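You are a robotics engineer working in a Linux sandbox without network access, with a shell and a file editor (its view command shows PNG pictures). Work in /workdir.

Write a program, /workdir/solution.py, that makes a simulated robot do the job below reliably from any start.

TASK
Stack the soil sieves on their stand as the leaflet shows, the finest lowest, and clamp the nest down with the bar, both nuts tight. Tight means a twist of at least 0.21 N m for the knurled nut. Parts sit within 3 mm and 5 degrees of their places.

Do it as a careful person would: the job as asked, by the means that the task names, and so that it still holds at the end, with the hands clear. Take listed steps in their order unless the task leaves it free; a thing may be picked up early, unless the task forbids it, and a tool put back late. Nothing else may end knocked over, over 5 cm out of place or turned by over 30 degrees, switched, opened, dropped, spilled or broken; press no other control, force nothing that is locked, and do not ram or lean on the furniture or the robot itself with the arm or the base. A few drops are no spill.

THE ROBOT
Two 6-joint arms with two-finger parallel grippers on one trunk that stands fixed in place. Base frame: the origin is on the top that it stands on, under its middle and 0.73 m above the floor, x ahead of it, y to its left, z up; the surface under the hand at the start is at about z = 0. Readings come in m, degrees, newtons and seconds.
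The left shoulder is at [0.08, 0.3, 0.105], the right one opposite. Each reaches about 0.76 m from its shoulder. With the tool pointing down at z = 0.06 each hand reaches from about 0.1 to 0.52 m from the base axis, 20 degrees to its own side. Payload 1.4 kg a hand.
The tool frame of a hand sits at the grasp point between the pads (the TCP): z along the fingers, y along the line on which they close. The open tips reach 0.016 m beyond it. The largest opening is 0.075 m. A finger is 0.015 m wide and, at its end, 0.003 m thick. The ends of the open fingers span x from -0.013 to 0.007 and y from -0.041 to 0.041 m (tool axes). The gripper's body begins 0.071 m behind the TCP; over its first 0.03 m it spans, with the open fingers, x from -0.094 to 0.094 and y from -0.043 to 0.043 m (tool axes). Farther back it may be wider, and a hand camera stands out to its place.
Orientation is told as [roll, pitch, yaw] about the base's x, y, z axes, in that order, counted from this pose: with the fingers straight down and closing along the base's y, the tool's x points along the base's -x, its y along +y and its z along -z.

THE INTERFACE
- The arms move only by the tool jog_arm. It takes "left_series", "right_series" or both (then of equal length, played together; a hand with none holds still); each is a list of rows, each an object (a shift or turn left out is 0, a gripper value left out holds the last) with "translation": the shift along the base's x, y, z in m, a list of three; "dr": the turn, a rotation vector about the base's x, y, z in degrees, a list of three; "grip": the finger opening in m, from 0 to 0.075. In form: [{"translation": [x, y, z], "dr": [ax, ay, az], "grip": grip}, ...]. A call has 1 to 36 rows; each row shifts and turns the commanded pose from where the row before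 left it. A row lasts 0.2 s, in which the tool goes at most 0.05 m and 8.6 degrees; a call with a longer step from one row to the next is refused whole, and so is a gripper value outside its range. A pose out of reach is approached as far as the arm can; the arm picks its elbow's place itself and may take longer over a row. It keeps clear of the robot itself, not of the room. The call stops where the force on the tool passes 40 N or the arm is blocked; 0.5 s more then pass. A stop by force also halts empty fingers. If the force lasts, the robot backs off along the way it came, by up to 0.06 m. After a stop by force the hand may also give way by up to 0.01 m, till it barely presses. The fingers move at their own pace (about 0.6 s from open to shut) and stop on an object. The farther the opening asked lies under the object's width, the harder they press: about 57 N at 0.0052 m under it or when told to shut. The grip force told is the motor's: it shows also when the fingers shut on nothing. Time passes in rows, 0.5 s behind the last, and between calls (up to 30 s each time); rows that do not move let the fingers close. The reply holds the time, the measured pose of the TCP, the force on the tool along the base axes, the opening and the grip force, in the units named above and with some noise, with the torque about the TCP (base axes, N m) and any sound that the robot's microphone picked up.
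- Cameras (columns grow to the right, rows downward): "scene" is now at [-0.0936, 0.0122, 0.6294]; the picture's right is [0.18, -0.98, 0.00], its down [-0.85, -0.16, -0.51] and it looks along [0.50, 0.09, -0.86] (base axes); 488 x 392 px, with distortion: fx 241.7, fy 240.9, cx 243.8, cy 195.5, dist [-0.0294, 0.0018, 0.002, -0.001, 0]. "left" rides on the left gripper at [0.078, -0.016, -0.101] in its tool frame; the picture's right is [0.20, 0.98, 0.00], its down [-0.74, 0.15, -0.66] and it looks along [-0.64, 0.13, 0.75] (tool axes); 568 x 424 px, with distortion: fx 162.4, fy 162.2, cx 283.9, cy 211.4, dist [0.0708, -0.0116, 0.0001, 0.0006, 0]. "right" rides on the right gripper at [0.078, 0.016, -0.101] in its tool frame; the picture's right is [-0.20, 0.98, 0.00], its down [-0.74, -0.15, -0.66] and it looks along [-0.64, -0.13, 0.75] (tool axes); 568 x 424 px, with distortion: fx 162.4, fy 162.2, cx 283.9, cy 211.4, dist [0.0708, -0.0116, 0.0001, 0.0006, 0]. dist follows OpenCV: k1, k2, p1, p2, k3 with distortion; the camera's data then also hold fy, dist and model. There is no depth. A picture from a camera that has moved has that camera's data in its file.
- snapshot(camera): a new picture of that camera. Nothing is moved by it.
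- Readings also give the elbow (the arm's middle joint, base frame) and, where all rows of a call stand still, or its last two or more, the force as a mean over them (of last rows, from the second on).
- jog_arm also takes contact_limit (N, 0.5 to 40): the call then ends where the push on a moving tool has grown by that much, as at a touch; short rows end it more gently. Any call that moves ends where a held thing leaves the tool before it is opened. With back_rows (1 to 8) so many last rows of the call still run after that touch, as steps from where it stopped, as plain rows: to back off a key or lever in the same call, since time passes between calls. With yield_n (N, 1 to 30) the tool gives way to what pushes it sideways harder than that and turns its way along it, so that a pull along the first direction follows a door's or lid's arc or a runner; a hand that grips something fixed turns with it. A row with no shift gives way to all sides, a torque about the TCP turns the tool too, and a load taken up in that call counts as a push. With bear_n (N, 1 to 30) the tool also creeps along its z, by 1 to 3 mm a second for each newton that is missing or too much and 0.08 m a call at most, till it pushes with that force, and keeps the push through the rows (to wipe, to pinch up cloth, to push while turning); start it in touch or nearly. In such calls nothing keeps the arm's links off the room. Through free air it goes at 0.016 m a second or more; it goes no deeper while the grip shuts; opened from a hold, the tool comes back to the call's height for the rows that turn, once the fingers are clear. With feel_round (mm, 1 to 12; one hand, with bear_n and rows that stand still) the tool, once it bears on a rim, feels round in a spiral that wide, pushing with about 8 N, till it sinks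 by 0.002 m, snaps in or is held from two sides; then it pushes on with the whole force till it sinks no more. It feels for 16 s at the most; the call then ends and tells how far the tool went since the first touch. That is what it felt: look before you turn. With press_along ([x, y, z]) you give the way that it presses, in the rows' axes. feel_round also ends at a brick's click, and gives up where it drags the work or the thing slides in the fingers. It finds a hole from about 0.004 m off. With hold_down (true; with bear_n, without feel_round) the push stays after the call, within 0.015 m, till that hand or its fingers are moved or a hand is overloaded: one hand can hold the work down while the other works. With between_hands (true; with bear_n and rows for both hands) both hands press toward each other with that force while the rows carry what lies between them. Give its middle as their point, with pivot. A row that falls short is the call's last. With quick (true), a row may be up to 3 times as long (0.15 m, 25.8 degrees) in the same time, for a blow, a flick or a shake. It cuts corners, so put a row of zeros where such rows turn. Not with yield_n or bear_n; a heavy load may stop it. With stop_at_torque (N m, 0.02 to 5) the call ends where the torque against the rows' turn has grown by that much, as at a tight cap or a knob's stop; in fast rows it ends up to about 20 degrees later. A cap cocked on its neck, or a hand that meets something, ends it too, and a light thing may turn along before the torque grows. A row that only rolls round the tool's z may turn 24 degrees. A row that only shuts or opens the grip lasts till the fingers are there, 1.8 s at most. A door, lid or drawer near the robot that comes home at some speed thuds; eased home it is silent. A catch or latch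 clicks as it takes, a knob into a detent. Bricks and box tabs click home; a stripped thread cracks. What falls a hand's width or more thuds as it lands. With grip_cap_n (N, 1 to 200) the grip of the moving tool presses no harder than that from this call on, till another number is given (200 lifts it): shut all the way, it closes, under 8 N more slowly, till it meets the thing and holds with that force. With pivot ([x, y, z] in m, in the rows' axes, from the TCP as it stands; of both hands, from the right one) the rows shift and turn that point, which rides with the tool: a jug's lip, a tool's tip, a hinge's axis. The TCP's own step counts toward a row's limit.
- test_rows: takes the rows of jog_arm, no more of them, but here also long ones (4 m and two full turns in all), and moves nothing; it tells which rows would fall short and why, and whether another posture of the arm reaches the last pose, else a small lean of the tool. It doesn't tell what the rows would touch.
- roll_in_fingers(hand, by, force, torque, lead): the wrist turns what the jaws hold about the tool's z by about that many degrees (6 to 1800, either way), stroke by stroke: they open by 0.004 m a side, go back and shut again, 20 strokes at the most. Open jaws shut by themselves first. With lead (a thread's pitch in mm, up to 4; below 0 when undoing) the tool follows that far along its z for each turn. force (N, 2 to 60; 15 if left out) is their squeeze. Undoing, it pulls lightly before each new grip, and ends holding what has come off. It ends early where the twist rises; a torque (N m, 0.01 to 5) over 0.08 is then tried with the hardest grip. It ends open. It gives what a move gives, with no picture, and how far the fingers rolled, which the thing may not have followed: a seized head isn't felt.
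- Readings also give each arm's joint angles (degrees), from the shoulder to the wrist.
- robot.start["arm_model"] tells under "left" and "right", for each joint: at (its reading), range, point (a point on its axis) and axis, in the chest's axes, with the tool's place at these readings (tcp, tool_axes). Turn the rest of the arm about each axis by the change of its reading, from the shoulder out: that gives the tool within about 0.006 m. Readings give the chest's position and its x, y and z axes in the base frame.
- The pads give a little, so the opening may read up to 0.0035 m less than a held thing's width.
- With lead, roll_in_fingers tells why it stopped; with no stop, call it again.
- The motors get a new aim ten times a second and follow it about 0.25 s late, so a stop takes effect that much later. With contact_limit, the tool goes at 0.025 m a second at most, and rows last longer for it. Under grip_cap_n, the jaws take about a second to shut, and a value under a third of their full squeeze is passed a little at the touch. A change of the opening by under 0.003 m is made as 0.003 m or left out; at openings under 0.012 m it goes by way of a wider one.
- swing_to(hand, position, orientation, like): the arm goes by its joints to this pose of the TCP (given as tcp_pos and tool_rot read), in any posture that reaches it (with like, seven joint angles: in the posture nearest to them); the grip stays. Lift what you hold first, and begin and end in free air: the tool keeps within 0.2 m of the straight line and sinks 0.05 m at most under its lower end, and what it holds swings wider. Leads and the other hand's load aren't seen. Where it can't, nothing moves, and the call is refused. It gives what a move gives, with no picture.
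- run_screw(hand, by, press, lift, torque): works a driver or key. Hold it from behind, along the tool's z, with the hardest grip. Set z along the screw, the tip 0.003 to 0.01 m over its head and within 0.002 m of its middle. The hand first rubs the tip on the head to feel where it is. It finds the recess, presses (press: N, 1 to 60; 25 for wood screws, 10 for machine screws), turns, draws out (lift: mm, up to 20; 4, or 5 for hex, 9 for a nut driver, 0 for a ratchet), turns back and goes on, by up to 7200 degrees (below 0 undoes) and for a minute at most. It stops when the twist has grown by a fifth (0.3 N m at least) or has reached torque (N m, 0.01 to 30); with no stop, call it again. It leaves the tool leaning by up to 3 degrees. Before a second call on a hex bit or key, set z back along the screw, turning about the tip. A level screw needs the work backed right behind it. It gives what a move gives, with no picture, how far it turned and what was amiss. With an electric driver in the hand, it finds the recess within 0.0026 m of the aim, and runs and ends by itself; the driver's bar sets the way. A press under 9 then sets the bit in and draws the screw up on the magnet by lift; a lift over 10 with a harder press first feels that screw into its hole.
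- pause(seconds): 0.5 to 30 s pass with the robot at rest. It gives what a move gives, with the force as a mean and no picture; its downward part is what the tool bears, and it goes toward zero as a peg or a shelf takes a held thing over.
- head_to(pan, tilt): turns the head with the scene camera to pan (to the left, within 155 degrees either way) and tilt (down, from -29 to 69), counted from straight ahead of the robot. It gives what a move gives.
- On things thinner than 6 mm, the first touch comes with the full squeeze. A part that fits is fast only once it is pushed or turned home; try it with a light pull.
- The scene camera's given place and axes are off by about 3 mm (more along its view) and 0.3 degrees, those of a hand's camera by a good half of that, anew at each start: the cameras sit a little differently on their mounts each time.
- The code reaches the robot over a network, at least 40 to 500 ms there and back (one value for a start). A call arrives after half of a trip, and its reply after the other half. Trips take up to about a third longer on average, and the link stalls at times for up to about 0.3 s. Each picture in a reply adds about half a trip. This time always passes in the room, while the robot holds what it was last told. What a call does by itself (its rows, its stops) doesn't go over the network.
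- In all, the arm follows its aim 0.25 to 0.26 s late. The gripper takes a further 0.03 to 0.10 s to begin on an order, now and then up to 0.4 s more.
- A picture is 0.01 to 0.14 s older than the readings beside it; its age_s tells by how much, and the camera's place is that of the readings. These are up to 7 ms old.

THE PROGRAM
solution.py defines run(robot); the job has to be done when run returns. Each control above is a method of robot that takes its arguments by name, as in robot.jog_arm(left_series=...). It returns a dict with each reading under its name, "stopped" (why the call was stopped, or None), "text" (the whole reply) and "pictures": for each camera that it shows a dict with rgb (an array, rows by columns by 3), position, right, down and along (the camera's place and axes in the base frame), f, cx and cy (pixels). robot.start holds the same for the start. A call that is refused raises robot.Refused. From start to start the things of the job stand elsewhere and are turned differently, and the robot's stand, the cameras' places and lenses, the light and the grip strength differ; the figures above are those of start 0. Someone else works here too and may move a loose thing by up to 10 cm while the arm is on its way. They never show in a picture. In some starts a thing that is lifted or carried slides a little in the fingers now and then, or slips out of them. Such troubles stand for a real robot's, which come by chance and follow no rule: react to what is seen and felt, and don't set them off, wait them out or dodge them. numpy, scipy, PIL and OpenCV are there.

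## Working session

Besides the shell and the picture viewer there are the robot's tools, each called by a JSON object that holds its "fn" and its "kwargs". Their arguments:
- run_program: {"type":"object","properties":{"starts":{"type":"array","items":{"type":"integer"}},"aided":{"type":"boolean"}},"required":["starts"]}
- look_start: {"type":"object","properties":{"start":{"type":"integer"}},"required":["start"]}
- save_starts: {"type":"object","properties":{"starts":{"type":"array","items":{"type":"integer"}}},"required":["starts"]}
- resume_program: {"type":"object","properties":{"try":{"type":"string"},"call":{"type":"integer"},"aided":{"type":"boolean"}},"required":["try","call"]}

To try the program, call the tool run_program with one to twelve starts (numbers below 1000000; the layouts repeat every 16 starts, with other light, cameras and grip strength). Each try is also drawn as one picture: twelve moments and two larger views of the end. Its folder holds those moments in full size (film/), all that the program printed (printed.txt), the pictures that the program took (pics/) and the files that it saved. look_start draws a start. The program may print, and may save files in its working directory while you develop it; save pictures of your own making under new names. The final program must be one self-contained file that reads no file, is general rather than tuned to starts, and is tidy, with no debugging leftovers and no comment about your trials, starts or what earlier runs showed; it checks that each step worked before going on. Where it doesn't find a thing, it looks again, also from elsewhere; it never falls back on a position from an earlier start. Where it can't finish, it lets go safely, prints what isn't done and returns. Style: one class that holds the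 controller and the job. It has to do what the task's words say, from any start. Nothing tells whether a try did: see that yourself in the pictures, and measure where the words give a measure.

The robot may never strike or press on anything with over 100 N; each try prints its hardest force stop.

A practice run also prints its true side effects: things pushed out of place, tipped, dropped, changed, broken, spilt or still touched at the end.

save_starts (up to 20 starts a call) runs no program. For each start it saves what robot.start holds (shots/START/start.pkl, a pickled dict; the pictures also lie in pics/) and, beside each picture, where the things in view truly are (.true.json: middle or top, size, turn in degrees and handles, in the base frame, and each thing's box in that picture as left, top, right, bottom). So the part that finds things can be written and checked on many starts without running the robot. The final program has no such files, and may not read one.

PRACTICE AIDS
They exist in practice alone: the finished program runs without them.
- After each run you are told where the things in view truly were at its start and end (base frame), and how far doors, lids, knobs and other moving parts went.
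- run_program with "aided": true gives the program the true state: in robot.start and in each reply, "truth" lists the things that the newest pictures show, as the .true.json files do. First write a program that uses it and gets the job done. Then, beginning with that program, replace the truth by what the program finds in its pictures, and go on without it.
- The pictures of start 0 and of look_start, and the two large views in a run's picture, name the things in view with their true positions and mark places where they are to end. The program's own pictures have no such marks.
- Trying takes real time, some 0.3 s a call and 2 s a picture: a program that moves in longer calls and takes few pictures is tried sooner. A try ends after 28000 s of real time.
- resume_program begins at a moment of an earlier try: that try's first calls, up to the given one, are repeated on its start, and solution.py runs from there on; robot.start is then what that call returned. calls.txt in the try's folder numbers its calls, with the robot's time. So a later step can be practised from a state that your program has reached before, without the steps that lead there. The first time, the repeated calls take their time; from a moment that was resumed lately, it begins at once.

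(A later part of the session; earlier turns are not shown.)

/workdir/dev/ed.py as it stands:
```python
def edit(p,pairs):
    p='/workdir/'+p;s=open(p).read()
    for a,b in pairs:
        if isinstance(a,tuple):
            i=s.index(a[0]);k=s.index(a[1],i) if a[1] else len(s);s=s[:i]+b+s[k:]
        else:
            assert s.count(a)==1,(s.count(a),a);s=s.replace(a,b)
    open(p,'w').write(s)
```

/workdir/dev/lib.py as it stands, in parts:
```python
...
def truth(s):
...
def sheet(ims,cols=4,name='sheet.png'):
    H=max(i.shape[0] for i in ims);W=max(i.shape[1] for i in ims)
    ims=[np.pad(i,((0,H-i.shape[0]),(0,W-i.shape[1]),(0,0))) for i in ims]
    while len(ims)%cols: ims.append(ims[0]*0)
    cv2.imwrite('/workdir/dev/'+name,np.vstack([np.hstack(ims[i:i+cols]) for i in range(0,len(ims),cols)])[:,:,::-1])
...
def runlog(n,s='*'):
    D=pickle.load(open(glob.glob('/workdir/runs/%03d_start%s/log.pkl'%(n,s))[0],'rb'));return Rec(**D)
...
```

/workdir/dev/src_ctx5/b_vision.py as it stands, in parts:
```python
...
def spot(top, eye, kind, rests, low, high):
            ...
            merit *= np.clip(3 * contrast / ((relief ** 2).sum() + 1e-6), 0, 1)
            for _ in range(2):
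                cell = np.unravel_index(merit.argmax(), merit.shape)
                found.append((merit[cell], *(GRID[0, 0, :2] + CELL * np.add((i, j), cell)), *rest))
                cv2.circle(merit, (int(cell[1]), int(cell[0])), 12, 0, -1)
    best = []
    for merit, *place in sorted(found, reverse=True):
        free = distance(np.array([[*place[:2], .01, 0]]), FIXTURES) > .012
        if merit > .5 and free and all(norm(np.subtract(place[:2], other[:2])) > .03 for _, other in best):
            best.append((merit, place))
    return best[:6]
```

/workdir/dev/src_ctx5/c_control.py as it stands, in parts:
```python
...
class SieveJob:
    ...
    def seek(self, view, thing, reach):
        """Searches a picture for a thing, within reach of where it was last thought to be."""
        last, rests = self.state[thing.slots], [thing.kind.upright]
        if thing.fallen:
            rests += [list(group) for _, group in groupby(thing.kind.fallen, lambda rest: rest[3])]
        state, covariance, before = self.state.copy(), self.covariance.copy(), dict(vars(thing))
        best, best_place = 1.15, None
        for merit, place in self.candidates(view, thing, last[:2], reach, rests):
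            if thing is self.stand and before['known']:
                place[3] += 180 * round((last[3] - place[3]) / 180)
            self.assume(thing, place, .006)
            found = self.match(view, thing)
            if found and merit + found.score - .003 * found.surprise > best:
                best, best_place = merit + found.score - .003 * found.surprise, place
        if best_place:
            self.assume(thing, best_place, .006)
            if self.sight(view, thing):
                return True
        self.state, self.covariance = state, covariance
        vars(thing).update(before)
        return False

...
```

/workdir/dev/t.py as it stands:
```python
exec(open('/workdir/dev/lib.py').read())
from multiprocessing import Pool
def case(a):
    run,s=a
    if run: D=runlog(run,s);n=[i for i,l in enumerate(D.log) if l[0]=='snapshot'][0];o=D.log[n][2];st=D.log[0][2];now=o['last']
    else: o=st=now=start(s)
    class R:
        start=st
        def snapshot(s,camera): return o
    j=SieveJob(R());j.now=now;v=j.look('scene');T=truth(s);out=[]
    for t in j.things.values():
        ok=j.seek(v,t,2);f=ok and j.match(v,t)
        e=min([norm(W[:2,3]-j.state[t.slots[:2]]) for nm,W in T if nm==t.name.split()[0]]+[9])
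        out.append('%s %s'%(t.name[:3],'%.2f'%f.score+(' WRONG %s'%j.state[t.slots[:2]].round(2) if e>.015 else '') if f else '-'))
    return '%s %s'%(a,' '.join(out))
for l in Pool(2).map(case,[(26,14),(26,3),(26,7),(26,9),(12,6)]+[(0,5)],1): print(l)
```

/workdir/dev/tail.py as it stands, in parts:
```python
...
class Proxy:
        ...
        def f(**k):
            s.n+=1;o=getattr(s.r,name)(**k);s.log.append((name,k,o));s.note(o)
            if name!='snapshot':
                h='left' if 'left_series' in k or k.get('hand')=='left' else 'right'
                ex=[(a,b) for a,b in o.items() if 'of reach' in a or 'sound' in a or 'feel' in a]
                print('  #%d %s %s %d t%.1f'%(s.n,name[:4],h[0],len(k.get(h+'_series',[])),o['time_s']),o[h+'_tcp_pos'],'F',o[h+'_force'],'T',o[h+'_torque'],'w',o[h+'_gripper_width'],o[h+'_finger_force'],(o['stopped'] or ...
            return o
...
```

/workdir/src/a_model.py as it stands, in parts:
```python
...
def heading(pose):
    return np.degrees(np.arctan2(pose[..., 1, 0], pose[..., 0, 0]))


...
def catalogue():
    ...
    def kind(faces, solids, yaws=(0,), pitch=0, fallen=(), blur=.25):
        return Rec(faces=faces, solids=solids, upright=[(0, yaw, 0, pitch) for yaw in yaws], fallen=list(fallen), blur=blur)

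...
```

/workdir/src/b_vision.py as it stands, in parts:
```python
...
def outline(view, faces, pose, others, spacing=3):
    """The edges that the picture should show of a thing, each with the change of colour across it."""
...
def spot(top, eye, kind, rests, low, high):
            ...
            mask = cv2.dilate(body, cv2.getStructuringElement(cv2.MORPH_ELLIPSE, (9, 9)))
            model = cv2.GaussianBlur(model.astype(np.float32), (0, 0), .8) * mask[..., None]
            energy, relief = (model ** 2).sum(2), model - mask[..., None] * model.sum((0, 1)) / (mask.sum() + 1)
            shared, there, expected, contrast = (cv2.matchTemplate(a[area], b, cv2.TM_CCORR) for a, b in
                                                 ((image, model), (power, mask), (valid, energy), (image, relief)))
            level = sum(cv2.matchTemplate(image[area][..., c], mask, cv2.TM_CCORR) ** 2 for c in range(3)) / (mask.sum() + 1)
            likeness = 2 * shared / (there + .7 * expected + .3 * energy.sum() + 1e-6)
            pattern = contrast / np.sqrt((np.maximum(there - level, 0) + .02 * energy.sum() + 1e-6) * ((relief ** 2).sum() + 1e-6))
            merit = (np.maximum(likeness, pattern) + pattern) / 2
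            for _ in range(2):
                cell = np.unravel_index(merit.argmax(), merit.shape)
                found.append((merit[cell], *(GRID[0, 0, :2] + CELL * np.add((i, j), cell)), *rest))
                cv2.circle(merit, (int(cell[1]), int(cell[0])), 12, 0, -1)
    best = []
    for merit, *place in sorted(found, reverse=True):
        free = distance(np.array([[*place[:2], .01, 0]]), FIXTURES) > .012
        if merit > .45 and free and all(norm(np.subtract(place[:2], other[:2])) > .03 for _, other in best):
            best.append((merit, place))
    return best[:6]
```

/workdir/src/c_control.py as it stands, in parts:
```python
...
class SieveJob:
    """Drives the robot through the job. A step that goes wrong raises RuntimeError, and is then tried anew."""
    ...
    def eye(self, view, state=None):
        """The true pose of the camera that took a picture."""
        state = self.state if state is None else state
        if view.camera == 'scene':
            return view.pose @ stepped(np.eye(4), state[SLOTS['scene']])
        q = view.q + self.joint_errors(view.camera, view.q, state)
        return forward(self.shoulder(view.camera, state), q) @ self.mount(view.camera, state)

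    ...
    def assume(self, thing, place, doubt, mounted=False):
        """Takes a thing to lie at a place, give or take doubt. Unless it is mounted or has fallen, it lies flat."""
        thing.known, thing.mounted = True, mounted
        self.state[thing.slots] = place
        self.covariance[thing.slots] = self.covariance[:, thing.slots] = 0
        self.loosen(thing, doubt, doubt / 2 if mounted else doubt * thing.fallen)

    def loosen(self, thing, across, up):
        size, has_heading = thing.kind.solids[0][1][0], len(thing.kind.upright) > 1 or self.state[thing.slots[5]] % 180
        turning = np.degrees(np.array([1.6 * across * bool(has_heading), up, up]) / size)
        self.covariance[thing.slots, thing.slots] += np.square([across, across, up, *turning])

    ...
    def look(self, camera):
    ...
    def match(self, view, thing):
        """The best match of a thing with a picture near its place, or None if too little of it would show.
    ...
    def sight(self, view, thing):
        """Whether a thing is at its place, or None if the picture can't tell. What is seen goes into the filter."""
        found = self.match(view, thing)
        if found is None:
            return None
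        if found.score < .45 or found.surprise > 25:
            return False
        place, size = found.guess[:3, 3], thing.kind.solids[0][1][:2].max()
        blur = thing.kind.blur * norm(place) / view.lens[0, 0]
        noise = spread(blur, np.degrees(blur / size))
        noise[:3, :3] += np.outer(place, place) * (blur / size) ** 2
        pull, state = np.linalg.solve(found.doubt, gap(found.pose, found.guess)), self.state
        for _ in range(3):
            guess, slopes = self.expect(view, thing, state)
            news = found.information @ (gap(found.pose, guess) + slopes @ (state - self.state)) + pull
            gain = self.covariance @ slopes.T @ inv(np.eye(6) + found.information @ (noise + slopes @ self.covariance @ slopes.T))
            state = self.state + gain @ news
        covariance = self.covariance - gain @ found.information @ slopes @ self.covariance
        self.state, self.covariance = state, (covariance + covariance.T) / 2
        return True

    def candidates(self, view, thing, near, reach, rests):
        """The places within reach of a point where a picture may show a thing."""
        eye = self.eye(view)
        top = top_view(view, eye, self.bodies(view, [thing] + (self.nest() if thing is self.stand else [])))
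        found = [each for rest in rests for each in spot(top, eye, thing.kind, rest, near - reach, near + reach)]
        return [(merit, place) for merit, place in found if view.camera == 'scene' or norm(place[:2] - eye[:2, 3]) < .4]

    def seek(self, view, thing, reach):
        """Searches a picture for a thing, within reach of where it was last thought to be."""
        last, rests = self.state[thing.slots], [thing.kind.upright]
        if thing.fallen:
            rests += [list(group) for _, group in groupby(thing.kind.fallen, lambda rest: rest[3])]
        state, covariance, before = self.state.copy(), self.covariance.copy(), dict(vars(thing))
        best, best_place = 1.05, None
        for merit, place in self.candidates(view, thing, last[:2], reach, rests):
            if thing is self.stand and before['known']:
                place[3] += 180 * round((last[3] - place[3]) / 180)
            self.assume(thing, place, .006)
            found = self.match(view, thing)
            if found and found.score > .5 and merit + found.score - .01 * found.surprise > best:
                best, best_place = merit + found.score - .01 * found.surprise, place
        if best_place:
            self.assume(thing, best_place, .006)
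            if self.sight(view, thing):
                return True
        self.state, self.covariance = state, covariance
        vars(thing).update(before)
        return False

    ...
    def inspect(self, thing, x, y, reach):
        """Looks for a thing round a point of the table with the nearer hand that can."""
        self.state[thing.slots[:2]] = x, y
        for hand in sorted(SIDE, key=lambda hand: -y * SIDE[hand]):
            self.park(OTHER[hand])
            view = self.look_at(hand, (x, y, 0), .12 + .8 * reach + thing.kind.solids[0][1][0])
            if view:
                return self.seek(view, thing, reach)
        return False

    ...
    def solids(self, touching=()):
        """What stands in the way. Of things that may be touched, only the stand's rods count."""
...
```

```bash
cd /workdir; export OMP_NUM_THREADS=1; cat > dev/t2.py <<'E'
exec(open('/workdir/dev/lib.py').read())
ims=[]
for run,s in ((26,9),(26,7),(26,3)):
    D=runlog(run,s);n=[i for i,l in enumerate(D.log) if l[0]=='snapshot'][0];o=D.log[n][2]
    class R:
        start=D.log[0][2]
        def snapshot(s,camera): return o
    j=SieveJob(R());j.now=o['last'];v=j.look('scene');T=dict(truth(s));im=cv2.resize(o['pictures']['scene']['rgb'],None,fx=3,fy=3,interpolation=cv2.INTER_CUBIC)
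    for name in('leaflet','packet'):
        t=j.things[name];print(s,name,'true',T[name][:2,3],heading(T[name]))
        for k,(m,p) in enumerate(j.candidates(v,t,np.zeros(2),2,[t.kind.upright])[:3]):
            j.assume(t,p,.006);f=j.match(v,t);W=j.eye(v)@f.pose;print('   %.2f'%m,np.round(p[:4],3),'sc %.2f su %.1f'%(f.score,f.surprise),W[:3,3],'%.1f'%heading(W))
            if k==0:
                for a in outline(v,t.kind.faces,f.pose,[]).pixels: cv2.circle(im,tuple(np.round(a*3+1).astype(int).tolist()),1,(255,0,255),-1)
        t.known=False
    ims.append(im[100:520,450:1400])
sheet(ims,1)
E
python3 dev/t2.py
```

```text
9 leaflet true [ 0.525  -0.0024] -1.0
9 packet true [ 0.64 -0.5 ] 4.0
   0.72 [ 0.625 -0.509  0.     0.   ] sc 0.55 su 5.4 [ 0.6454 -0.504  -0.0051] 5.1
   0.71 [  0.532   0.16    0.    100.   ] sc 0.48 su 2.4 [ 0.5457  0.1539 -0.0018] 101.5
   0.69 [ 0.535  0.121  0.    80.   ] sc 0.42 su 0.8 [0.5365 0.1149 0.0024] 86.5
7 leaflet true [0.5121 0.1008] -3.0000000000000004
   0.51 [0.49  0.085 0.    6.   ] sc 0.91 su 8.2 [0.5124 0.0994 0.0022] -1.4
   0.46 [ 0.439  0.109  0.    -6.   ] sc 0.31 su 23.9 [ 0.4674  0.1085 -0.0215] -8.6
   0.46 [ 0.517  0.175  0.    -6.   ] sc 0.54 su 0.3 [0.5199 0.1703 0.0001] -3.2
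7 packet true [ 0.64 -0.3 ] 4.0
   0.75 [ 0.625 -0.299  0.     0.   ] sc 0.56 su 5.4 [ 0.6454 -0.305   0.0017] 4.9
   0.69 [ 0.661 -0.302  0.     0.   ] sc 0.64 su 2.7 [ 0.66   -0.3098 -0.0094] 5.2
   0.66 [0.571 0.241 0.    0.   ] sc 0.35 su 0.3 [0.5732 0.2446 0.002 ] -1.3
3 leaflet true [ 0.521  -0.0316] 1.0
   0.47 [0.511 0.019 0.    0.   ] sc 0.69 su 18.3 [ 0.5288 -0.0162 -0.0074] -3.9
   0.46 [ 0.475 -0.029  0.    -6.   ] sc 0.90 su 17.4 [ 0.5155 -0.0257 -0.0006] 0.1
   0.46 [ 0.511 -0.032  0.     0.   ] sc 0.90 su 1.3 [ 0.5153 -0.0256 -0.0004] 0.1
3 packet true [ 0.64 -0.5 ] 4.0
   0.75 [ 0.625 -0.506  0.     0.   ] sc 0.55 su 6.1 [ 0.6443 -0.503  -0.0076] 4.7
   0.67 [  0.523   0.136   0.    100.   ] sc 0.38 su 1.7 [0.533  0.1274 0.0001] 100.9
   0.64 [ 0.661 -0.509  0.     0.   ] sc 0.61 su 4.6 [ 0.6562 -0.5104 -0.0166] 5.1
```

View /workdir/dev/sheet.png

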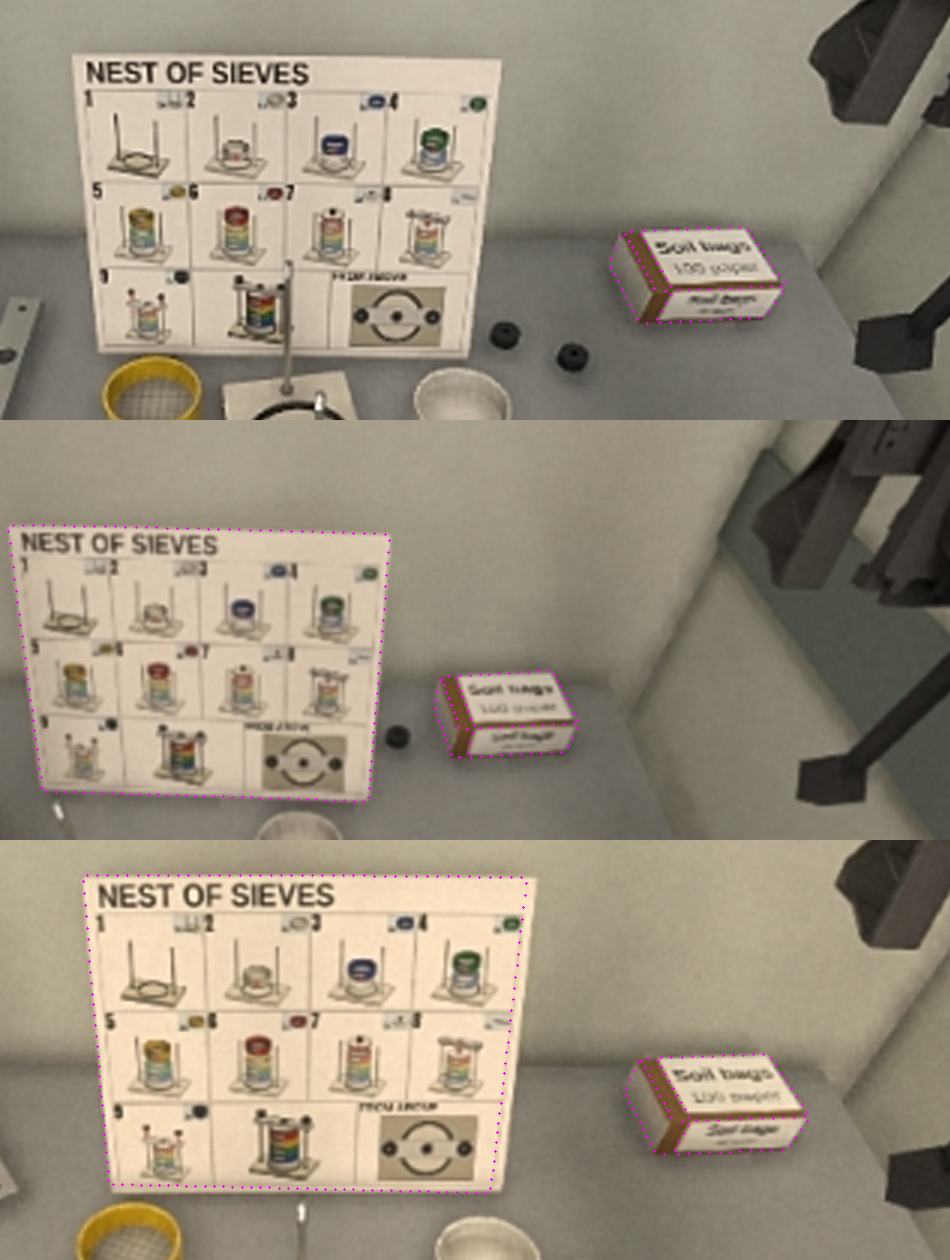

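```bash
cd /workdir; export OMP_NUM_THREADS=1; python3 - <<'E'
exec(open('dev/ed.py').read())
edit('src/b_vision.py',[
("merit = (np.maximum(likeness, pattern) + pattern) / 2","merit = np.maximum(likeness * np.clip(4 * pattern, 0, 1), pattern)"),
("merit > .45 and","merit > .5 and")])
edit('src/c_control.py',[
("size, has_heading = thing.kind.solids[0][1][0], len","size, has_heading = thing.kind.size, len"),
("place, size = found.guess[:3, 3], thing.kind.solids[0][1][:2].max()","place, size = found.guess[:3, 3], thing.kind.size"),
(".12 + .8 * reach + thing.kind.solids[0][1][0])",".12 + .8 * reach + thing.kind.size)"),
("best, best_place = 1.05, None","best, best_place, doubt = 1.1, None, .005 + .004 * thing.kind.blur"),
("self.assume(thing, place, .006)","self.assume(thing, place, doubt)"),
("self.assume(thing, best_place, .006)","self.assume(thing, best_place, doubt)"),
("found.score > .5 and merit","found.score > .48 and merit"),
])
edit('src/a_model.py',[
("        return Rec(faces=faces, solids=solids, upright=","        return Rec(faces=faces, solids=solids, size=solids[0][1].max(),\n                   upright=")])
E
python3 dev/t.py; dev/mk.sh dev/s1.py
```

```text
(26, 14) lea 0.88 sta 0.84 pac 0.61 lid 0.93 blu 0.84 gre 0.85 yel 0.67 red 0.88 pan - nut 0.90 nut 0.76 bar 0.86
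(26, 3) lea 0.89 WRONG [ 0.51 -0.01] sta 0.83 pac 0.58 lid 0.94 blu 0.87 gre 0.77 yel 0.64 red 0.86 pan 0.63 nut 0.96 nut 0.94 bar 0.95
(26, 7) lea 0.90 sta 0.83 pac 0.63 lid 0.91 blu 0.83 gre 0.74 yel 0.62 red 0.81 pan 0.62 nut 0.86 nut 0.62 bar 0.80
(26, 9) lea 0.86 sta 0.87 pac 0.59 lid 0.94 blu 0.85 gre 0.80 yel 0.65 red 0.87 pan 0.67 nut 0.90 nut 0.87 bar 0.86
(12, 6) lea 0.90 WRONG [ 0.51 -0.05] sta 0.84 pac 0.59 lid 0.92 blu 0.85 gre 0.82 yel 0.61 red 0.82 pan 0.62 nut 0.86 nut 0.81 bar 0.90
(0, 5) lea 0.86 sta 0.82 pac 0.54 WRONG [0.43 0.83] lid 0.91 blu - gre 0.70 yel 0.59 red 0.79 pan - nut - nut - bar -
1476 solution.py
```

```bash
cd /workdir; export OMP_NUM_THREADS=1; python3 - <<'E'
exec(open('dev/ed.py').read())
edit('src/c_control.py',[
("best, best_place = merit + found.score - .01 * found.surprise, place","best = merit + found.score - .003 * found.surprise\n                best_place = [*(self.eye(view) @ found.pose)[:2, 3], *place[2:]]"),
("merit + found.score - .01 * found.surprise > best","merit + found.score - .003 * found.surprise > best")])
E
cat > dev/t2.py <<'E'
exec(open('/workdir/dev/lib.py').read())
for run,s in ((26,14),):
    D=runlog(run,s);n=[i for i,l in enumerate(D.log) if l[0]=='snapshot'][0];o=D.log[n][2]
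    class R:
        start=D.log[0][2]
        def snapshot(s,camera): return o
    j=SieveJob(R());j.now=o['last'];v=j.look('scene');T=dict(truth(s))
    for t in j.things.values():
        if t.name!='pan': j.seek(v,t,2);continue
        for k,(m,p) in enumerate(j.candidates(v,t,np.zeros(2),2,[t.kind.upright])):
            j.assume(t,p,.006);f=j.match(v,t);print('   %.2f'%m,np.round(p[:4],3),f and 'sc %.2f su %.1f ev %d'%(f.score,f.surprise,f.evidence))
        break
E
python3 dev/t2.py
```

```text
   0.79 [0.61  0.592 0.    0.   ] sc 0.07 su 1.1 ev 35
   0.79 [0.142 0.592 0.    0.   ] sc 0.01 su 0.1 ev 44
   0.76 [0.397 0.589 0.    0.   ] sc 0.02 su 0.3 ev 47
   0.76 [0.355 0.589 0.    0.   ] sc 0.02 su 0.2 ev 54
   0.76 [0.178 0.595 0.    0.   ] sc 0.01 su 0.0 ev 57
   0.75 [ 0.424 -0.347  0.     0.   ] sc 0.54 su 0.1 ev 61
```

```bash
cd /workdir; export OMP_NUM_THREADS=1; python3 - <<'E'
exec(open('dev/ed.py').read())
edit('src/b_vision.py',[
("merit = np.maximum(likeness * np.clip(4 * pattern, 0, 1), pattern)","merit = (2 * np.maximum(likeness, pattern) + pattern) / 3"),
("merit > .5 and","merit > .42 and"),("best[:6]","best[:8]")])
edit('src/c_control.py',[("best, best_place, doubt = 1.1,","best, best_place, doubt = 1.12,")])
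E
python3 dev/t2.py;python3 dev/t.py; dev/mk.sh dev/s1.py
```

```text
   0.75 [ 0.424 -0.347  0.     0.   ] sc 0.53 su 0.1 ev 61
   0.70 [0.61  0.592 0.    0.   ] sc 0.06 su 1.1 ev 35
   0.68 [0.142 0.589 0.    0.   ] sc 0.01 su 0.2 ev 45
   0.64 [0.391 0.589 0.    0.   ] sc 0.03 su 0.2 ev 48
   0.63 [0.355 0.589 0.    0.   ] sc 0.02 su 0.2 ev 54
   0.63 [0.646 0.601 0.    0.   ] sc 0.11 su 0.1 ev 34
   0.62 [0.43  0.589 0.    0.   ] sc 0.03 su 0.3 ev 40
   0.62 [0.178 0.595 0.    0.   ] sc 0.01 su 0.0 ev 57
(26, 14) lea 0.88 sta 0.84 pac 0.61 lid 0.93 blu 0.84 gre 0.85 yel 0.67 red 0.88 pan 0.54 nut 0.77 nut 0.90 bar 0.86
(26, 3) lea 0.89 sta 0.83 pac 0.60 lid 0.94 blu 0.88 gre 0.76 yel 0.65 red 0.86 pan 0.62 nut 0.96 nut 0.93 bar 0.95
(26, 7) lea 0.91 sta 0.83 pac 0.64 WRONG [ 0.65 -0.31] lid 0.91 blu 0.83 gre 0.75 yel 0.62 red 0.82 pan 0.61 nut 0.83 nut 0.62 bar 0.81
(26, 9) lea 0.86 sta 0.87 pac 0.58 lid 0.94 blu 0.86 gre 0.80 yel 0.65 red 0.87 pan 0.67 nut 0.90 nut 0.87 bar 0.86
(12, 6) lea 0.90 sta 0.84 pac 0.60 lid 0.92 blu 0.85 gre 0.82 yel 0.62 red 0.82 pan 0.61 nut 0.87 nut 0.84 bar 0.90
(0, 5) lea 0.86 sta 0.82 pac - lid 0.91 blu - gre 0.71 yel 0.60 red 0.79 pan - nut - nut - bar -
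1477 solution.py
```

{"fn": "run_program", "kwargs": {"starts": [32,33,34,35,36,37,38,39,40,42,46,47], "aided": true}}

```text
start 32: the program ran to its end; ended at 1062 s after 592 calls; force stops 0; side effects: none; picture: runs/027_start32/film.png
truly, at the start (base frame, m): sieve stand middle [0.378, 0.066, 0.096], turned 110.0 degrees; sieve pan middle [0.417, -0.164, 0.015], turned -86.0 degrees; blue sieve middle [0.183, 0.515, 0.018], turned -82.0 degrees; green sieve middle [0.264, -0.362, 0.018], turned 160.0 degrees; yellow sieve middle [0.407, 0.345, 0.018], turned -102.0 degrees; red sieve middle [0.18, -0.127, 0.018], turned -139.0 degrees; sieve lid middle [0.156, 0.194, 0.017], turned 94.0 degrees; clamp bar middle [0.501, 0.517, 0.008], turned -153.0 degrees; knurled nut middle [0.623, -0.271, 0.01], turned -139.0 degrees; knurled nut middle [0.386, -0.397, 0.01], turned -16.0 degrees; soil bag packet middle [0.64, -0.4, 0.025], turned -86.0 degrees; sieve leaflet middle [0.624, 0.101, 0.133], turned -90.0 degrees
truly, at the end (base frame, m): sieve stand middle [0.378, 0.066, 0.096], turned 110.0 degrees; sieve pan middle [0.377, 0.065, 0.033], turned -65.0 degrees; blue sieve middle [0.377, 0.065, 0.058], turned -176.0 degrees; green sieve middle [0.379, 0.065, 0.086], turned -85.0 degrees; yellow sieve middle [0.377, 0.065, 0.114], turned -139.0 degrees; red sieve middle [0.378, 0.064, 0.142], turned -93.0 degrees; sieve lid middle [0.378, 0.063, 0.169], turned 66.0 degrees; clamp bar middle [0.377, 0.065, 0.171], turned 110.0 degrees; knurled nut middle [0.351, 0.139, 0.189], turned 138.0 degrees; knurled nut middle [0.405, -0.008, 0.19], turned 98.0 degrees
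real 1984 s, 592 calls

start 33: the program ran to its end; ended at 963 s after 523 calls; force stops 0; side effects: none; picture: runs/027_start33/film.png
truly, at the start (base frame, m): sieve stand middle [0.384, -0.078, 0.096], turned 99.0 degrees; sieve pan middle [0.43, -0.332, 0.015], turned -105.0 degrees; blue sieve middle [0.465, 0.389, 0.018], turned 46.0 degrees; green sieve middle [0.245, -0.514, 0.018], turned 92.0 degrees; yellow sieve middle [0.473, 0.174, 0.018], turned -111.0 degrees; red sieve middle [0.246, -0.3, 0.018], turned 92.0 degrees; sieve lid middle [0.124, -0.074, 0.017], turned -95.0 degrees; clamp bar middle [0.21, 0.127, 0.008], turned -177.0 degrees; knurled nut middle [0.414, -0.539, 0.01], turned 101.0 degrees; knurled nut middle [0.45, -0.453, 0.01], turned 92.0 degrees; sieve leaflet middle [0.619, -0.144, 0.133], turned -91.0 degrees; soil bag packet middle [0.64, -0.6, 0.025], turned -86.0 degrees
truly, at the end (base frame, m): sieve stand middle [0.385, -0.078, 0.096], turned 99.0 degrees; sieve pan middle [0.383, -0.078, 0.032], turned -13.0 degrees; blue sieve middle [0.383, -0.079, 0.058], turned -21.0 degrees; green sieve middle [0.383, -0.079, 0.086], turned -140.0 degrees; yellow sieve middle [0.384, -0.078, 0.114], turned -149.0 degrees; red sieve middle [0.384, -0.078, 0.142], turned 142.0 degrees; sieve lid middle [0.384, -0.079, 0.169], turned -134.0 degrees; clamp bar middle [0.384, -0.077, 0.171], turned 99.0 degrees; knurled nut middle [0.397, -0.155, 0.189], turned -175.0 degrees; knurled nut middle [0.373, -0.001, 0.189], turned 34.0 degrees
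real 1712 s, 523 calls

start 34: the program ran to its end; ended at 1198 s after 518 calls; force stops 0; side effects: none; picture: runs/027_start34/film.png
truly, at the start (base frame, m): sieve stand middle [0.28, -0.013, 0.096], turned -176.0 degrees; sieve pan middle [0.416, -0.244, 0.015], turned -87.0 degrees; blue sieve middle [0.287, 0.361, 0.018], turned -77.0 degrees; green sieve middle [0.403, -0.509, 0.018], turned -119.0 degrees; yellow sieve middle [0.396, 0.222, 0.018], turned -90.0 degrees; red sieve middle [0.19, -0.219, 0.018], turned -102.0 degrees; sieve lid middle [0.225, 0.152, 0.017], turned -81.0 degrees; clamp bar middle [0.525, 0.39, 0.008], turned -161.0 degrees; knurled nut middle [0.328, -0.373, 0.01], turned 149.0 degrees; knurled nut middle [0.532, -0.209, 0.01], turned 11.0 degrees; sieve leaflet middle [0.611, 0.068, 0.133], turned -90.0 degrees; soil bag packet middle [0.64, -0.5, 0.025], turned -86.0 degrees
truly, at the end (base frame, m): sieve stand middle [0.28, -0.013, 0.096], turned -176.0 degrees; sieve pan middle [0.281, -0.013, 0.032], turned -58.0 degrees; blue sieve middle [0.281, -0.013, 0.058], turned -101.0 degrees; green sieve middle [0.281, -0.014, 0.086], turned -60.0 degrees; yellow sieve middle [0.281, -0.013, 0.114], turned -119.0 degrees; red sieve middle [0.281, -0.012, 0.142], turned -81.0 degrees; sieve lid middle [0.281, -0.012, 0.169], turned -101.0 degrees; clamp bar middle [0.281, -0.013, 0.171], turned -176.0 degrees; knurled nut middle [0.203, -0.019, 0.19], turned -77.0 degrees; knurled nut middle [0.358, -0.007, 0.189], turned -119.0 degrees
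real 2013 s, 518 calls

start 35: the program ran to its end; ended at 1031 s after 546 calls; force stops 0; side effects: none; picture: runs/027_start35/film.png
truly, at the start (base frame, m): sieve stand middle [0.248, -0.031, 0.096], turned 9.0 degrees; sieve pan middle [0.407, -0.205, 0.015], turned -7.0 degrees; blue sieve middle [0.252, 0.295, 0.018], turned -147.0 degrees; green sieve middle [0.24, -0.359, 0.018], turned -7.0 degrees; yellow sieve middle [0.42, 0.145, 0.018], turned 67.0 degrees; red sieve middle [0.156, -0.201, 0.018], turned 7.0 degrees; sieve lid middle [0.18, 0.133, 0.017], turned 23.0 degrees; clamp bar middle [0.579, 0.342, 0.008], turned -148.0 degrees; knurled nut middle [0.301, -0.487, 0.01], turned 52.0 degrees; knurled nut middle [0.392, -0.301, 0.01], turned -9.0 degrees; soil bag packet middle [0.64, -0.5, 0.025], turned -86.0 degrees; sieve leaflet middle [0.613, -0.03, 0.133], turned -89.0 degrees
truly, at the end (base frame, m): sieve stand middle [0.248, -0.031, 0.096], turned 9.0 degrees; sieve pan middle [0.248, -0.032, 0.032], turned -1.0 degrees; blue sieve middle [0.249, -0.031, 0.058], turned -120.0 degrees; green sieve middle [0.249, -0.031, 0.086], turned 4.0 degrees; yellow sieve middle [0.248, -0.031, 0.114], turned 58.0 degrees; red sieve middle [0.247, -0.03, 0.142], turned 19.0 degrees; sieve lid middle [0.248, -0.03, 0.169], turned 1.0 degrees; clamp bar middle [0.248, -0.031, 0.171], turned 9.0 degrees; knurled nut middle [0.325, -0.019, 0.189], turned -12.0 degrees; knurled nut middle [0.171, -0.043, 0.19], turned 111.0 degrees
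real 1902 s, 546 calls

start 36: the program ran to its end; ended at 1121 s after 563 calls; force stops 0; side effects: none; picture: runs/027_start36/film.png
truly, at the start (base frame, m): sieve stand middle [0.357, -0.117, 0.096], turned 11.0 degrees; sieve pan middle [0.614, -0.427, 0.015], turned 154.0 degrees; blue sieve middle [0.215, 0.238, 0.018], turned -92.0 degrees; green sieve middle [0.16, -0.44, 0.018], turned 81.0 degrees; yellow sieve middle [0.432, 0.094, 0.018], turned 100.0 degrees; red sieve middle [0.334, -0.305, 0.018], turned -141.0 degrees; sieve lid middle [0.257, 0.084, 0.017], turned 145.0 degrees; clamp bar middle [0.531, 0.288, 0.008], turned -29.0 degrees; knurled nut middle [0.289, -0.466, 0.01], turned -65.0 degrees; knurled nut middle [0.354, -0.527, 0.01], turned 152.0 degrees; sieve leaflet middle [0.611, -0.03, 0.133], turned -90.0 degrees; soil bag packet middle [0.64, -0.6, 0.025], turned -86.0 degrees
truly, at the end (base frame, m): sieve stand middle [0.356, -0.119, 0.096], turned 10.0 degrees; sieve pan middle [0.356, -0.12, 0.032], turned -164.0 degrees; blue sieve middle [0.355, -0.119, 0.058], turned -136.0 degrees; green sieve middle [0.356, -0.118, 0.086], turned 163.0 degrees; yellow sieve middle [0.356, -0.119, 0.114], turned 82.0 degrees; red sieve middle [0.357, -0.119, 0.142], turned -107.0 degrees; sieve lid middle [0.358, -0.118, 0.169], turned 113.0 degrees; clamp bar middle [0.357, -0.118, 0.171], turned -170.0 degrees; knurled nut middle [0.279, -0.133, 0.19], turned 59.0 degrees; knurled nut middle [0.433, -0.105, 0.189], turned 83.0 degrees
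real 2129 s, 563 calls

start 37: the program ran to its end; ended at 1025 s after 523 calls; force stops 0; side effects: none; picture: runs/027_start37/film.png
truly, at the start (base frame, m): sieve stand middle [0.296, 0.039, 0.096], turned -17.0 degrees; sieve pan middle [0.423, -0.318, 0.015], turned -96.0 degrees; blue sieve middle [0.255, 0.407, 0.018], turned -90.0 degrees; green sieve middle [0.254, -0.317, 0.018], turned -178.0 degrees; yellow sieve middle [0.419, 0.225, 0.018], turned -81.0 degrees; red sieve middle [0.183, -0.133, 0.018], turned 18.0 degrees; sieve lid middle [0.249, 0.219, 0.017], turned -90.0 degrees; clamp bar middle [0.406, 0.534, 0.008], turned 9.0 degrees; knurled nut middle [0.534, -0.45, 0.01], turned -95.0 degrees; soil bag packet middle [0.64, -0.45, 0.025], turned -86.0 degrees; sieve leaflet middle [0.611, -0.029, 0.133], turned -91.0 degrees
truly, at the end (base frame, m): sieve stand middle [0.296, 0.039, 0.096], turned -17.0 degrees; sieve pan middle [0.297, 0.039, 0.032], turned -95.0 degrees; blue sieve middle [0.297, 0.039, 0.058], turned -138.0 degrees; green sieve middle [0.296, 0.039, 0.086], turned -151.0 degrees; yellow sieve middle [0.297, 0.039, 0.114], turned -117.0 degrees; red sieve middle [0.296, 0.038, 0.142], turned 43.0 degrees; sieve lid middle [0.297, 0.037, 0.169], turned -132.0 degrees; clamp bar middle [0.296, 0.038, 0.171], turned -17.0 degrees; knurled nut middle [0.371, 0.016, 0.189], turned 31.0 degrees; knurled nut middle [0.222, 0.062, 0.189], turned -120.0 degrees
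real 1789 s, 523 calls

start 38: the program ran to its end; ended at 523 s after 305 calls; force stops 0; side effects: sn bar is still touched; picture: runs/027_start38/film.png
truly, at the start (base frame, m): sieve stand middle [0.39, -0.018, 0.096], turned 90.0 degrees; sieve pan middle [0.437, -0.53, 0.015], turned -44.0 degrees; blue sieve middle [0.219, 0.348, 0.018], turned -92.0 degrees; green sieve middle [0.228, -0.372, 0.018], turned 120.0 degrees; yellow sieve middle [0.391, 0.159, 0.018], turned -87.0 degrees; red sieve middle [0.273, -0.199, 0.018], turned -73.0 degrees; sieve lid middle [0.251, 0.214, 0.017], turned -168.0 degrees; clamp bar middle [0.47, 0.364, 0.008], turned 87.0 degrees; knurled nut middle [0.499, -0.35, 0.01], turned -76.0 degrees; knurled nut middle [0.434, -0.36, 0.01], turned 94.0 degrees; sieve leaflet middle [0.624, -0.056, 0.133], turned -90.0 degrees; soil bag packet middle [0.64, -0.5, 0.025], turned -86.0 degrees
truly, at the end (base frame, m): sieve stand middle [0.39, -0.018, 0.096], turned 90.0 degrees; sieve pan middle [0.388, -0.017, 0.033], turned 53.0 degrees; blue sieve middle [0.387, -0.016, 0.059], turned 149.0 degrees; green sieve middle [0.388, -0.016, 0.087], turned -129.0 degrees; yellow sieve middle [0.389, -0.017, 0.115], turned -88.0 degrees; red sieve middle [0.39, -0.017, 0.143], turned -64.0 degrees; sieve lid middle [0.39, -0.017, 0.17], turned 162.0 degrees; clamp bar middle [0.283, 0.297, 0.445], turned -2.0 degrees; knurled nut middle [0.499, -0.35, 0.01], turned -76.0 degrees; knurled nut middle [0.434, -0.36, 0.01], turned 94.0 degrees
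real 933 s, 305 calls

start 39: the program ran to its end; ended at 435 s after 255 calls; force stops 0; side effects: sn bar is still touched; picture: runs/027_start39/film.png
truly, at the start (base frame, m): sieve stand middle [0.247, 0.179, 0.096], turned 17.0 degrees; sieve pan middle [0.406, -0.02, 0.015], turned -12.0 degrees; blue sieve middle [0.381, 0.58, 0.018], turned -28.0 degrees; green sieve middle [0.171, -0.161, 0.018], turned -98.0 degrees; yellow sieve middle [0.422, 0.411, 0.018], turned -82.0 degrees; red sieve middle [0.157, -0.01, 0.018], turned 40.0 degrees; sieve lid middle [0.281, 0.38, 0.017], turned -108.0 degrees; clamp bar middle [0.586, 0.594, 0.008], turned 130.0 degrees; knurled nut middle [0.368, -0.137, 0.01], turned -99.0 degrees; knurled nut middle [0.607, -0.157, 0.01], turned -112.0 degrees; soil bag packet middle [0.64, -0.3, 0.025], turned -86.0 degrees; sieve leaflet middle [0.604, 0.096, 0.133], turned -93.0 degrees
truly, at the end (base frame, m): sieve stand middle [0.247, 0.179, 0.096], turned 17.0 degrees; sieve pan middle [0.247, 0.18, 0.033], turned 22.0 degrees; blue sieve middle [0.247, 0.18, 0.059], turned -78.0 degrees; green sieve middle [0.247, 0.18, 0.087], turned -27.0 degrees; yellow sieve middle [0.247, 0.179, 0.115], turned -127.0 degrees; red sieve middle [0.248, 0.179, 0.143], turned 81.0 degrees; sieve lid middle [0.248, 0.179, 0.17], turned -164.0 degrees; clamp bar middle [0.301, 0.3, 0.433], turned -179.0 degrees; knurled nut middle [0.368, -0.137, 0.01], turned -99.0 degrees; knurled nut middle [0.607, -0.157, 0.01], turned -112.0 degrees
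real 798 s, 255 calls

start 40: the program ran to its end; ended at 663 s after 373 calls; force stops 0; side effects: sn nut0 is still touched; picture: runs/027_start40/film.png
truly, at the start (base frame, m): sieve stand middle [0.264, 0.003, 0.096], turned 168.0 degrees; sieve pan middle [0.437, -0.199, 0.015], turned -71.0 degrees; blue sieve middle [0.34, 0.426, 0.018], turned -95.0 degrees; green sieve middle [0.218, -0.363, 0.018], turned 23.0 degrees; yellow sieve middle [0.375, 0.227, 0.018], turned -71.0 degrees; red sieve middle [0.216, -0.171, 0.018], turned -146.0 degrees; sieve lid middle [0.215, 0.197, 0.017], turned -85.0 degrees; clamp bar middle [0.59, 0.326, 0.008], turned 59.0 degrees; knurled nut middle [0.412, -0.418, 0.01], turned -125.0 degrees; knurled nut middle [0.383, -0.522, 0.01], turned -45.0 degrees; soil bag packet middle [0.64, -0.5, 0.025], turned -86.0 degrees; sieve leaflet middle [0.62, -0.039, 0.133], turned -90.0 degrees
truly, at the end (base frame, m): sieve stand middle [0.265, 0.003, 0.096], turned 168.0 degrees; sieve pan middle [0.264, 0.001, 0.033], turned -81.0 degrees; blue sieve middle [0.265, 0.002, 0.059], turned -154.0 degrees; green sieve middle [0.265, 0.002, 0.087], turned 13.0 degrees; yellow sieve middle [0.264, 0.003, 0.115], turned -114.0 degrees; red sieve middle [0.264, 0.002, 0.143], turned -141.0 degrees; sieve lid middle [0.264, 0.003, 0.169], turned -102.0 degrees; clamp bar middle [0.264, 0.003, 0.172], turned -12.0 degrees; knurled nut middle [0.281, -0.3, 0.453], turned -99.0 degrees; knurled nut middle [0.341, -0.014, 0.19], turned -114.0 degrees
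real 1194 s, 373 calls

start 42: the program ran to its end; ended at 1042 s after 584 calls; force stops 0; side effects: none; picture: runs/027_start42/film.png
truly, at the start (base frame, m): sieve stand middle [0.358, 0.014, 0.096], turned -18.0 degrees; sieve pan middle [0.43, -0.172, 0.015], turned -88.0 degrees; blue sieve middle [0.319, 0.347, 0.018], turned -88.0 degrees; green sieve middle [0.225, -0.43, 0.018], turned -20.0 degrees; yellow sieve middle [0.443, 0.207, 0.018], turned -84.0 degrees; red sieve middle [0.29, -0.229, 0.018], turned 175.0 degrees; sieve lid middle [0.292, 0.18, 0.017], turned -94.0 degrees; clamp bar middle [0.526, 0.444, 0.008], turned -25.0 degrees; knurled nut middle [0.138, -0.077, 0.01], turned 147.0 degrees; knurled nut middle [0.445, -0.384, 0.01], turned -12.0 degrees; soil bag packet middle [0.64, -0.5, 0.025], turned -86.0 degrees; sieve leaflet middle [0.612, 0.011, 0.133], turned -89.0 degrees
truly, at the end (base frame, m): sieve stand middle [0.379, -0.002, 0.096], turned -23.0 degrees; sieve pan middle [0.379, -0.002, 0.032], turned -117.0 degrees; blue sieve middle [0.38, -0.002, 0.058], turned -136.0 degrees; green sieve middle [0.379, -0.001, 0.086], turned -11.0 degrees; yellow sieve middle [0.379, -0.001, 0.114], turned -121.0 degrees; red sieve middle [0.379, -0.002, 0.142], turned -159.0 degrees; sieve lid middle [0.38, -0.003, 0.169], turned -116.0 degrees; clamp bar middle [0.379, -0.002, 0.171], turned -23.0 degrees; knurled nut middle [0.308, 0.029, 0.19], turned -137.0 degrees; knurled nut middle [0.451, -0.033, 0.189], turned -98.0 degrees
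real 1949 s, 584 calls

start 46: the program ran to its end; ended at 409 s after 248 calls; force stops 0; side effects: sn bar is still touched; picture: runs/027_start46/film.png
truly, at the start (base frame, m): sieve stand middle [0.331, -0.12, 0.096], turned -7.0 degrees; sieve pan middle [0.422, -0.344, 0.015], turned -147.0 degrees; blue sieve middle [0.186, 0.256, 0.018], turned -66.0 degrees; green sieve middle [0.358, -0.55, 0.018], turned 132.0 degrees; yellow sieve middle [0.292, 0.054, 0.018], turned 84.0 degrees; red sieve middle [0.201, -0.282, 0.018], turned -30.0 degrees; sieve lid middle [0.146, -0.016, 0.017], turned -173.0 degrees; clamp bar middle [0.534, 0.271, 0.008], turned 164.0 degrees; knurled nut middle [0.61, -0.356, 0.01], turned 174.0 degrees; knurled nut middle [0.161, -0.402, 0.01], turned -146.0 degrees; sieve leaflet middle [0.614, -0.049, 0.133], turned -89.0 degrees; soil bag packet middle [0.64, -0.6, 0.025], turned -86.0 degrees
truly, at the end (base frame, m): sieve stand middle [0.331, -0.12, 0.096], turned -7.0 degrees; sieve pan middle [0.331, -0.122, 0.033], turned -140.0 degrees; blue sieve middle [0.331, -0.12, 0.059], turned -32.0 degrees; green sieve middle [0.332, -0.12, 0.087], turned -169.0 degrees; yellow sieve middle [0.331, -0.119, 0.115], turned 66.0 degrees; red sieve middle [0.331, -0.119, 0.143], turned 4.0 degrees; sieve lid middle [0.331, -0.119, 0.17], turned 144.0 degrees; clamp bar middle [0.28, 0.301, 0.449], turned -177.0 degrees; knurled nut middle [0.61, -0.356, 0.01], turned 174.0 degrees; knurled nut middle [0.161, -0.402, 0.01], turned -146.0 degrees
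real 778 s, 248 calls

start 47: the program ran to its end; ended at 1106 s after 514 calls; force stops 0; side effects: none; picture: runs/027_start47/film.png
truly, at the start (base frame, m): sieve stand middle [0.388, -0.111, 0.096], turned -106.0 degrees; sieve pan middle [0.474, -0.397, 0.015], turned -163.0 degrees; blue sieve middle [0.128, 0.152, 0.018], turned -71.0 degrees; green sieve middle [0.289, -0.585, 0.018], turned -177.0 degrees; yellow sieve middle [0.345, 0.088, 0.018], turned -60.0 degrees; red sieve middle [0.218, -0.274, 0.018], turned -83.0 degrees; sieve lid middle [0.134, -0.052, 0.017], turned -152.0 degrees; clamp bar middle [0.367, 0.282, 0.008], turned 76.0 degrees; knurled nut middle [0.356, -0.307, 0.01], turned 66.0 degrees; sieve leaflet middle [0.615, -0.097, 0.133], turned -89.0 degrees; soil bag packet middle [0.64, -0.6, 0.025], turned -86.0 degrees
truly, at the end (base frame, m): sieve stand middle [0.388, -0.111, 0.096], turned -106.0 degrees; sieve pan middle [0.387, -0.112, 0.032], turned -100.0 degrees; blue sieve middle [0.387, -0.112, 0.058], turned -104.0 degrees; green sieve middle [0.388, -0.111, 0.086], turned -82.0 degrees; yellow sieve middle [0.389, -0.111, 0.114], turned -83.0 degrees; red sieve middle [0.389, -0.11, 0.142], turned -41.0 degrees; sieve lid middle [0.388, -0.111, 0.169], turned 163.0 degrees; clamp bar middle [0.387, -0.111, 0.171], turned 74.0 degrees; knurled nut middle [0.366, -0.186, 0.19], turned 148.0 degrees; knurled nut middle [0.41, -0.036, 0.189], turned 30.0 degrees
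real 1920 s, 514 calls
```

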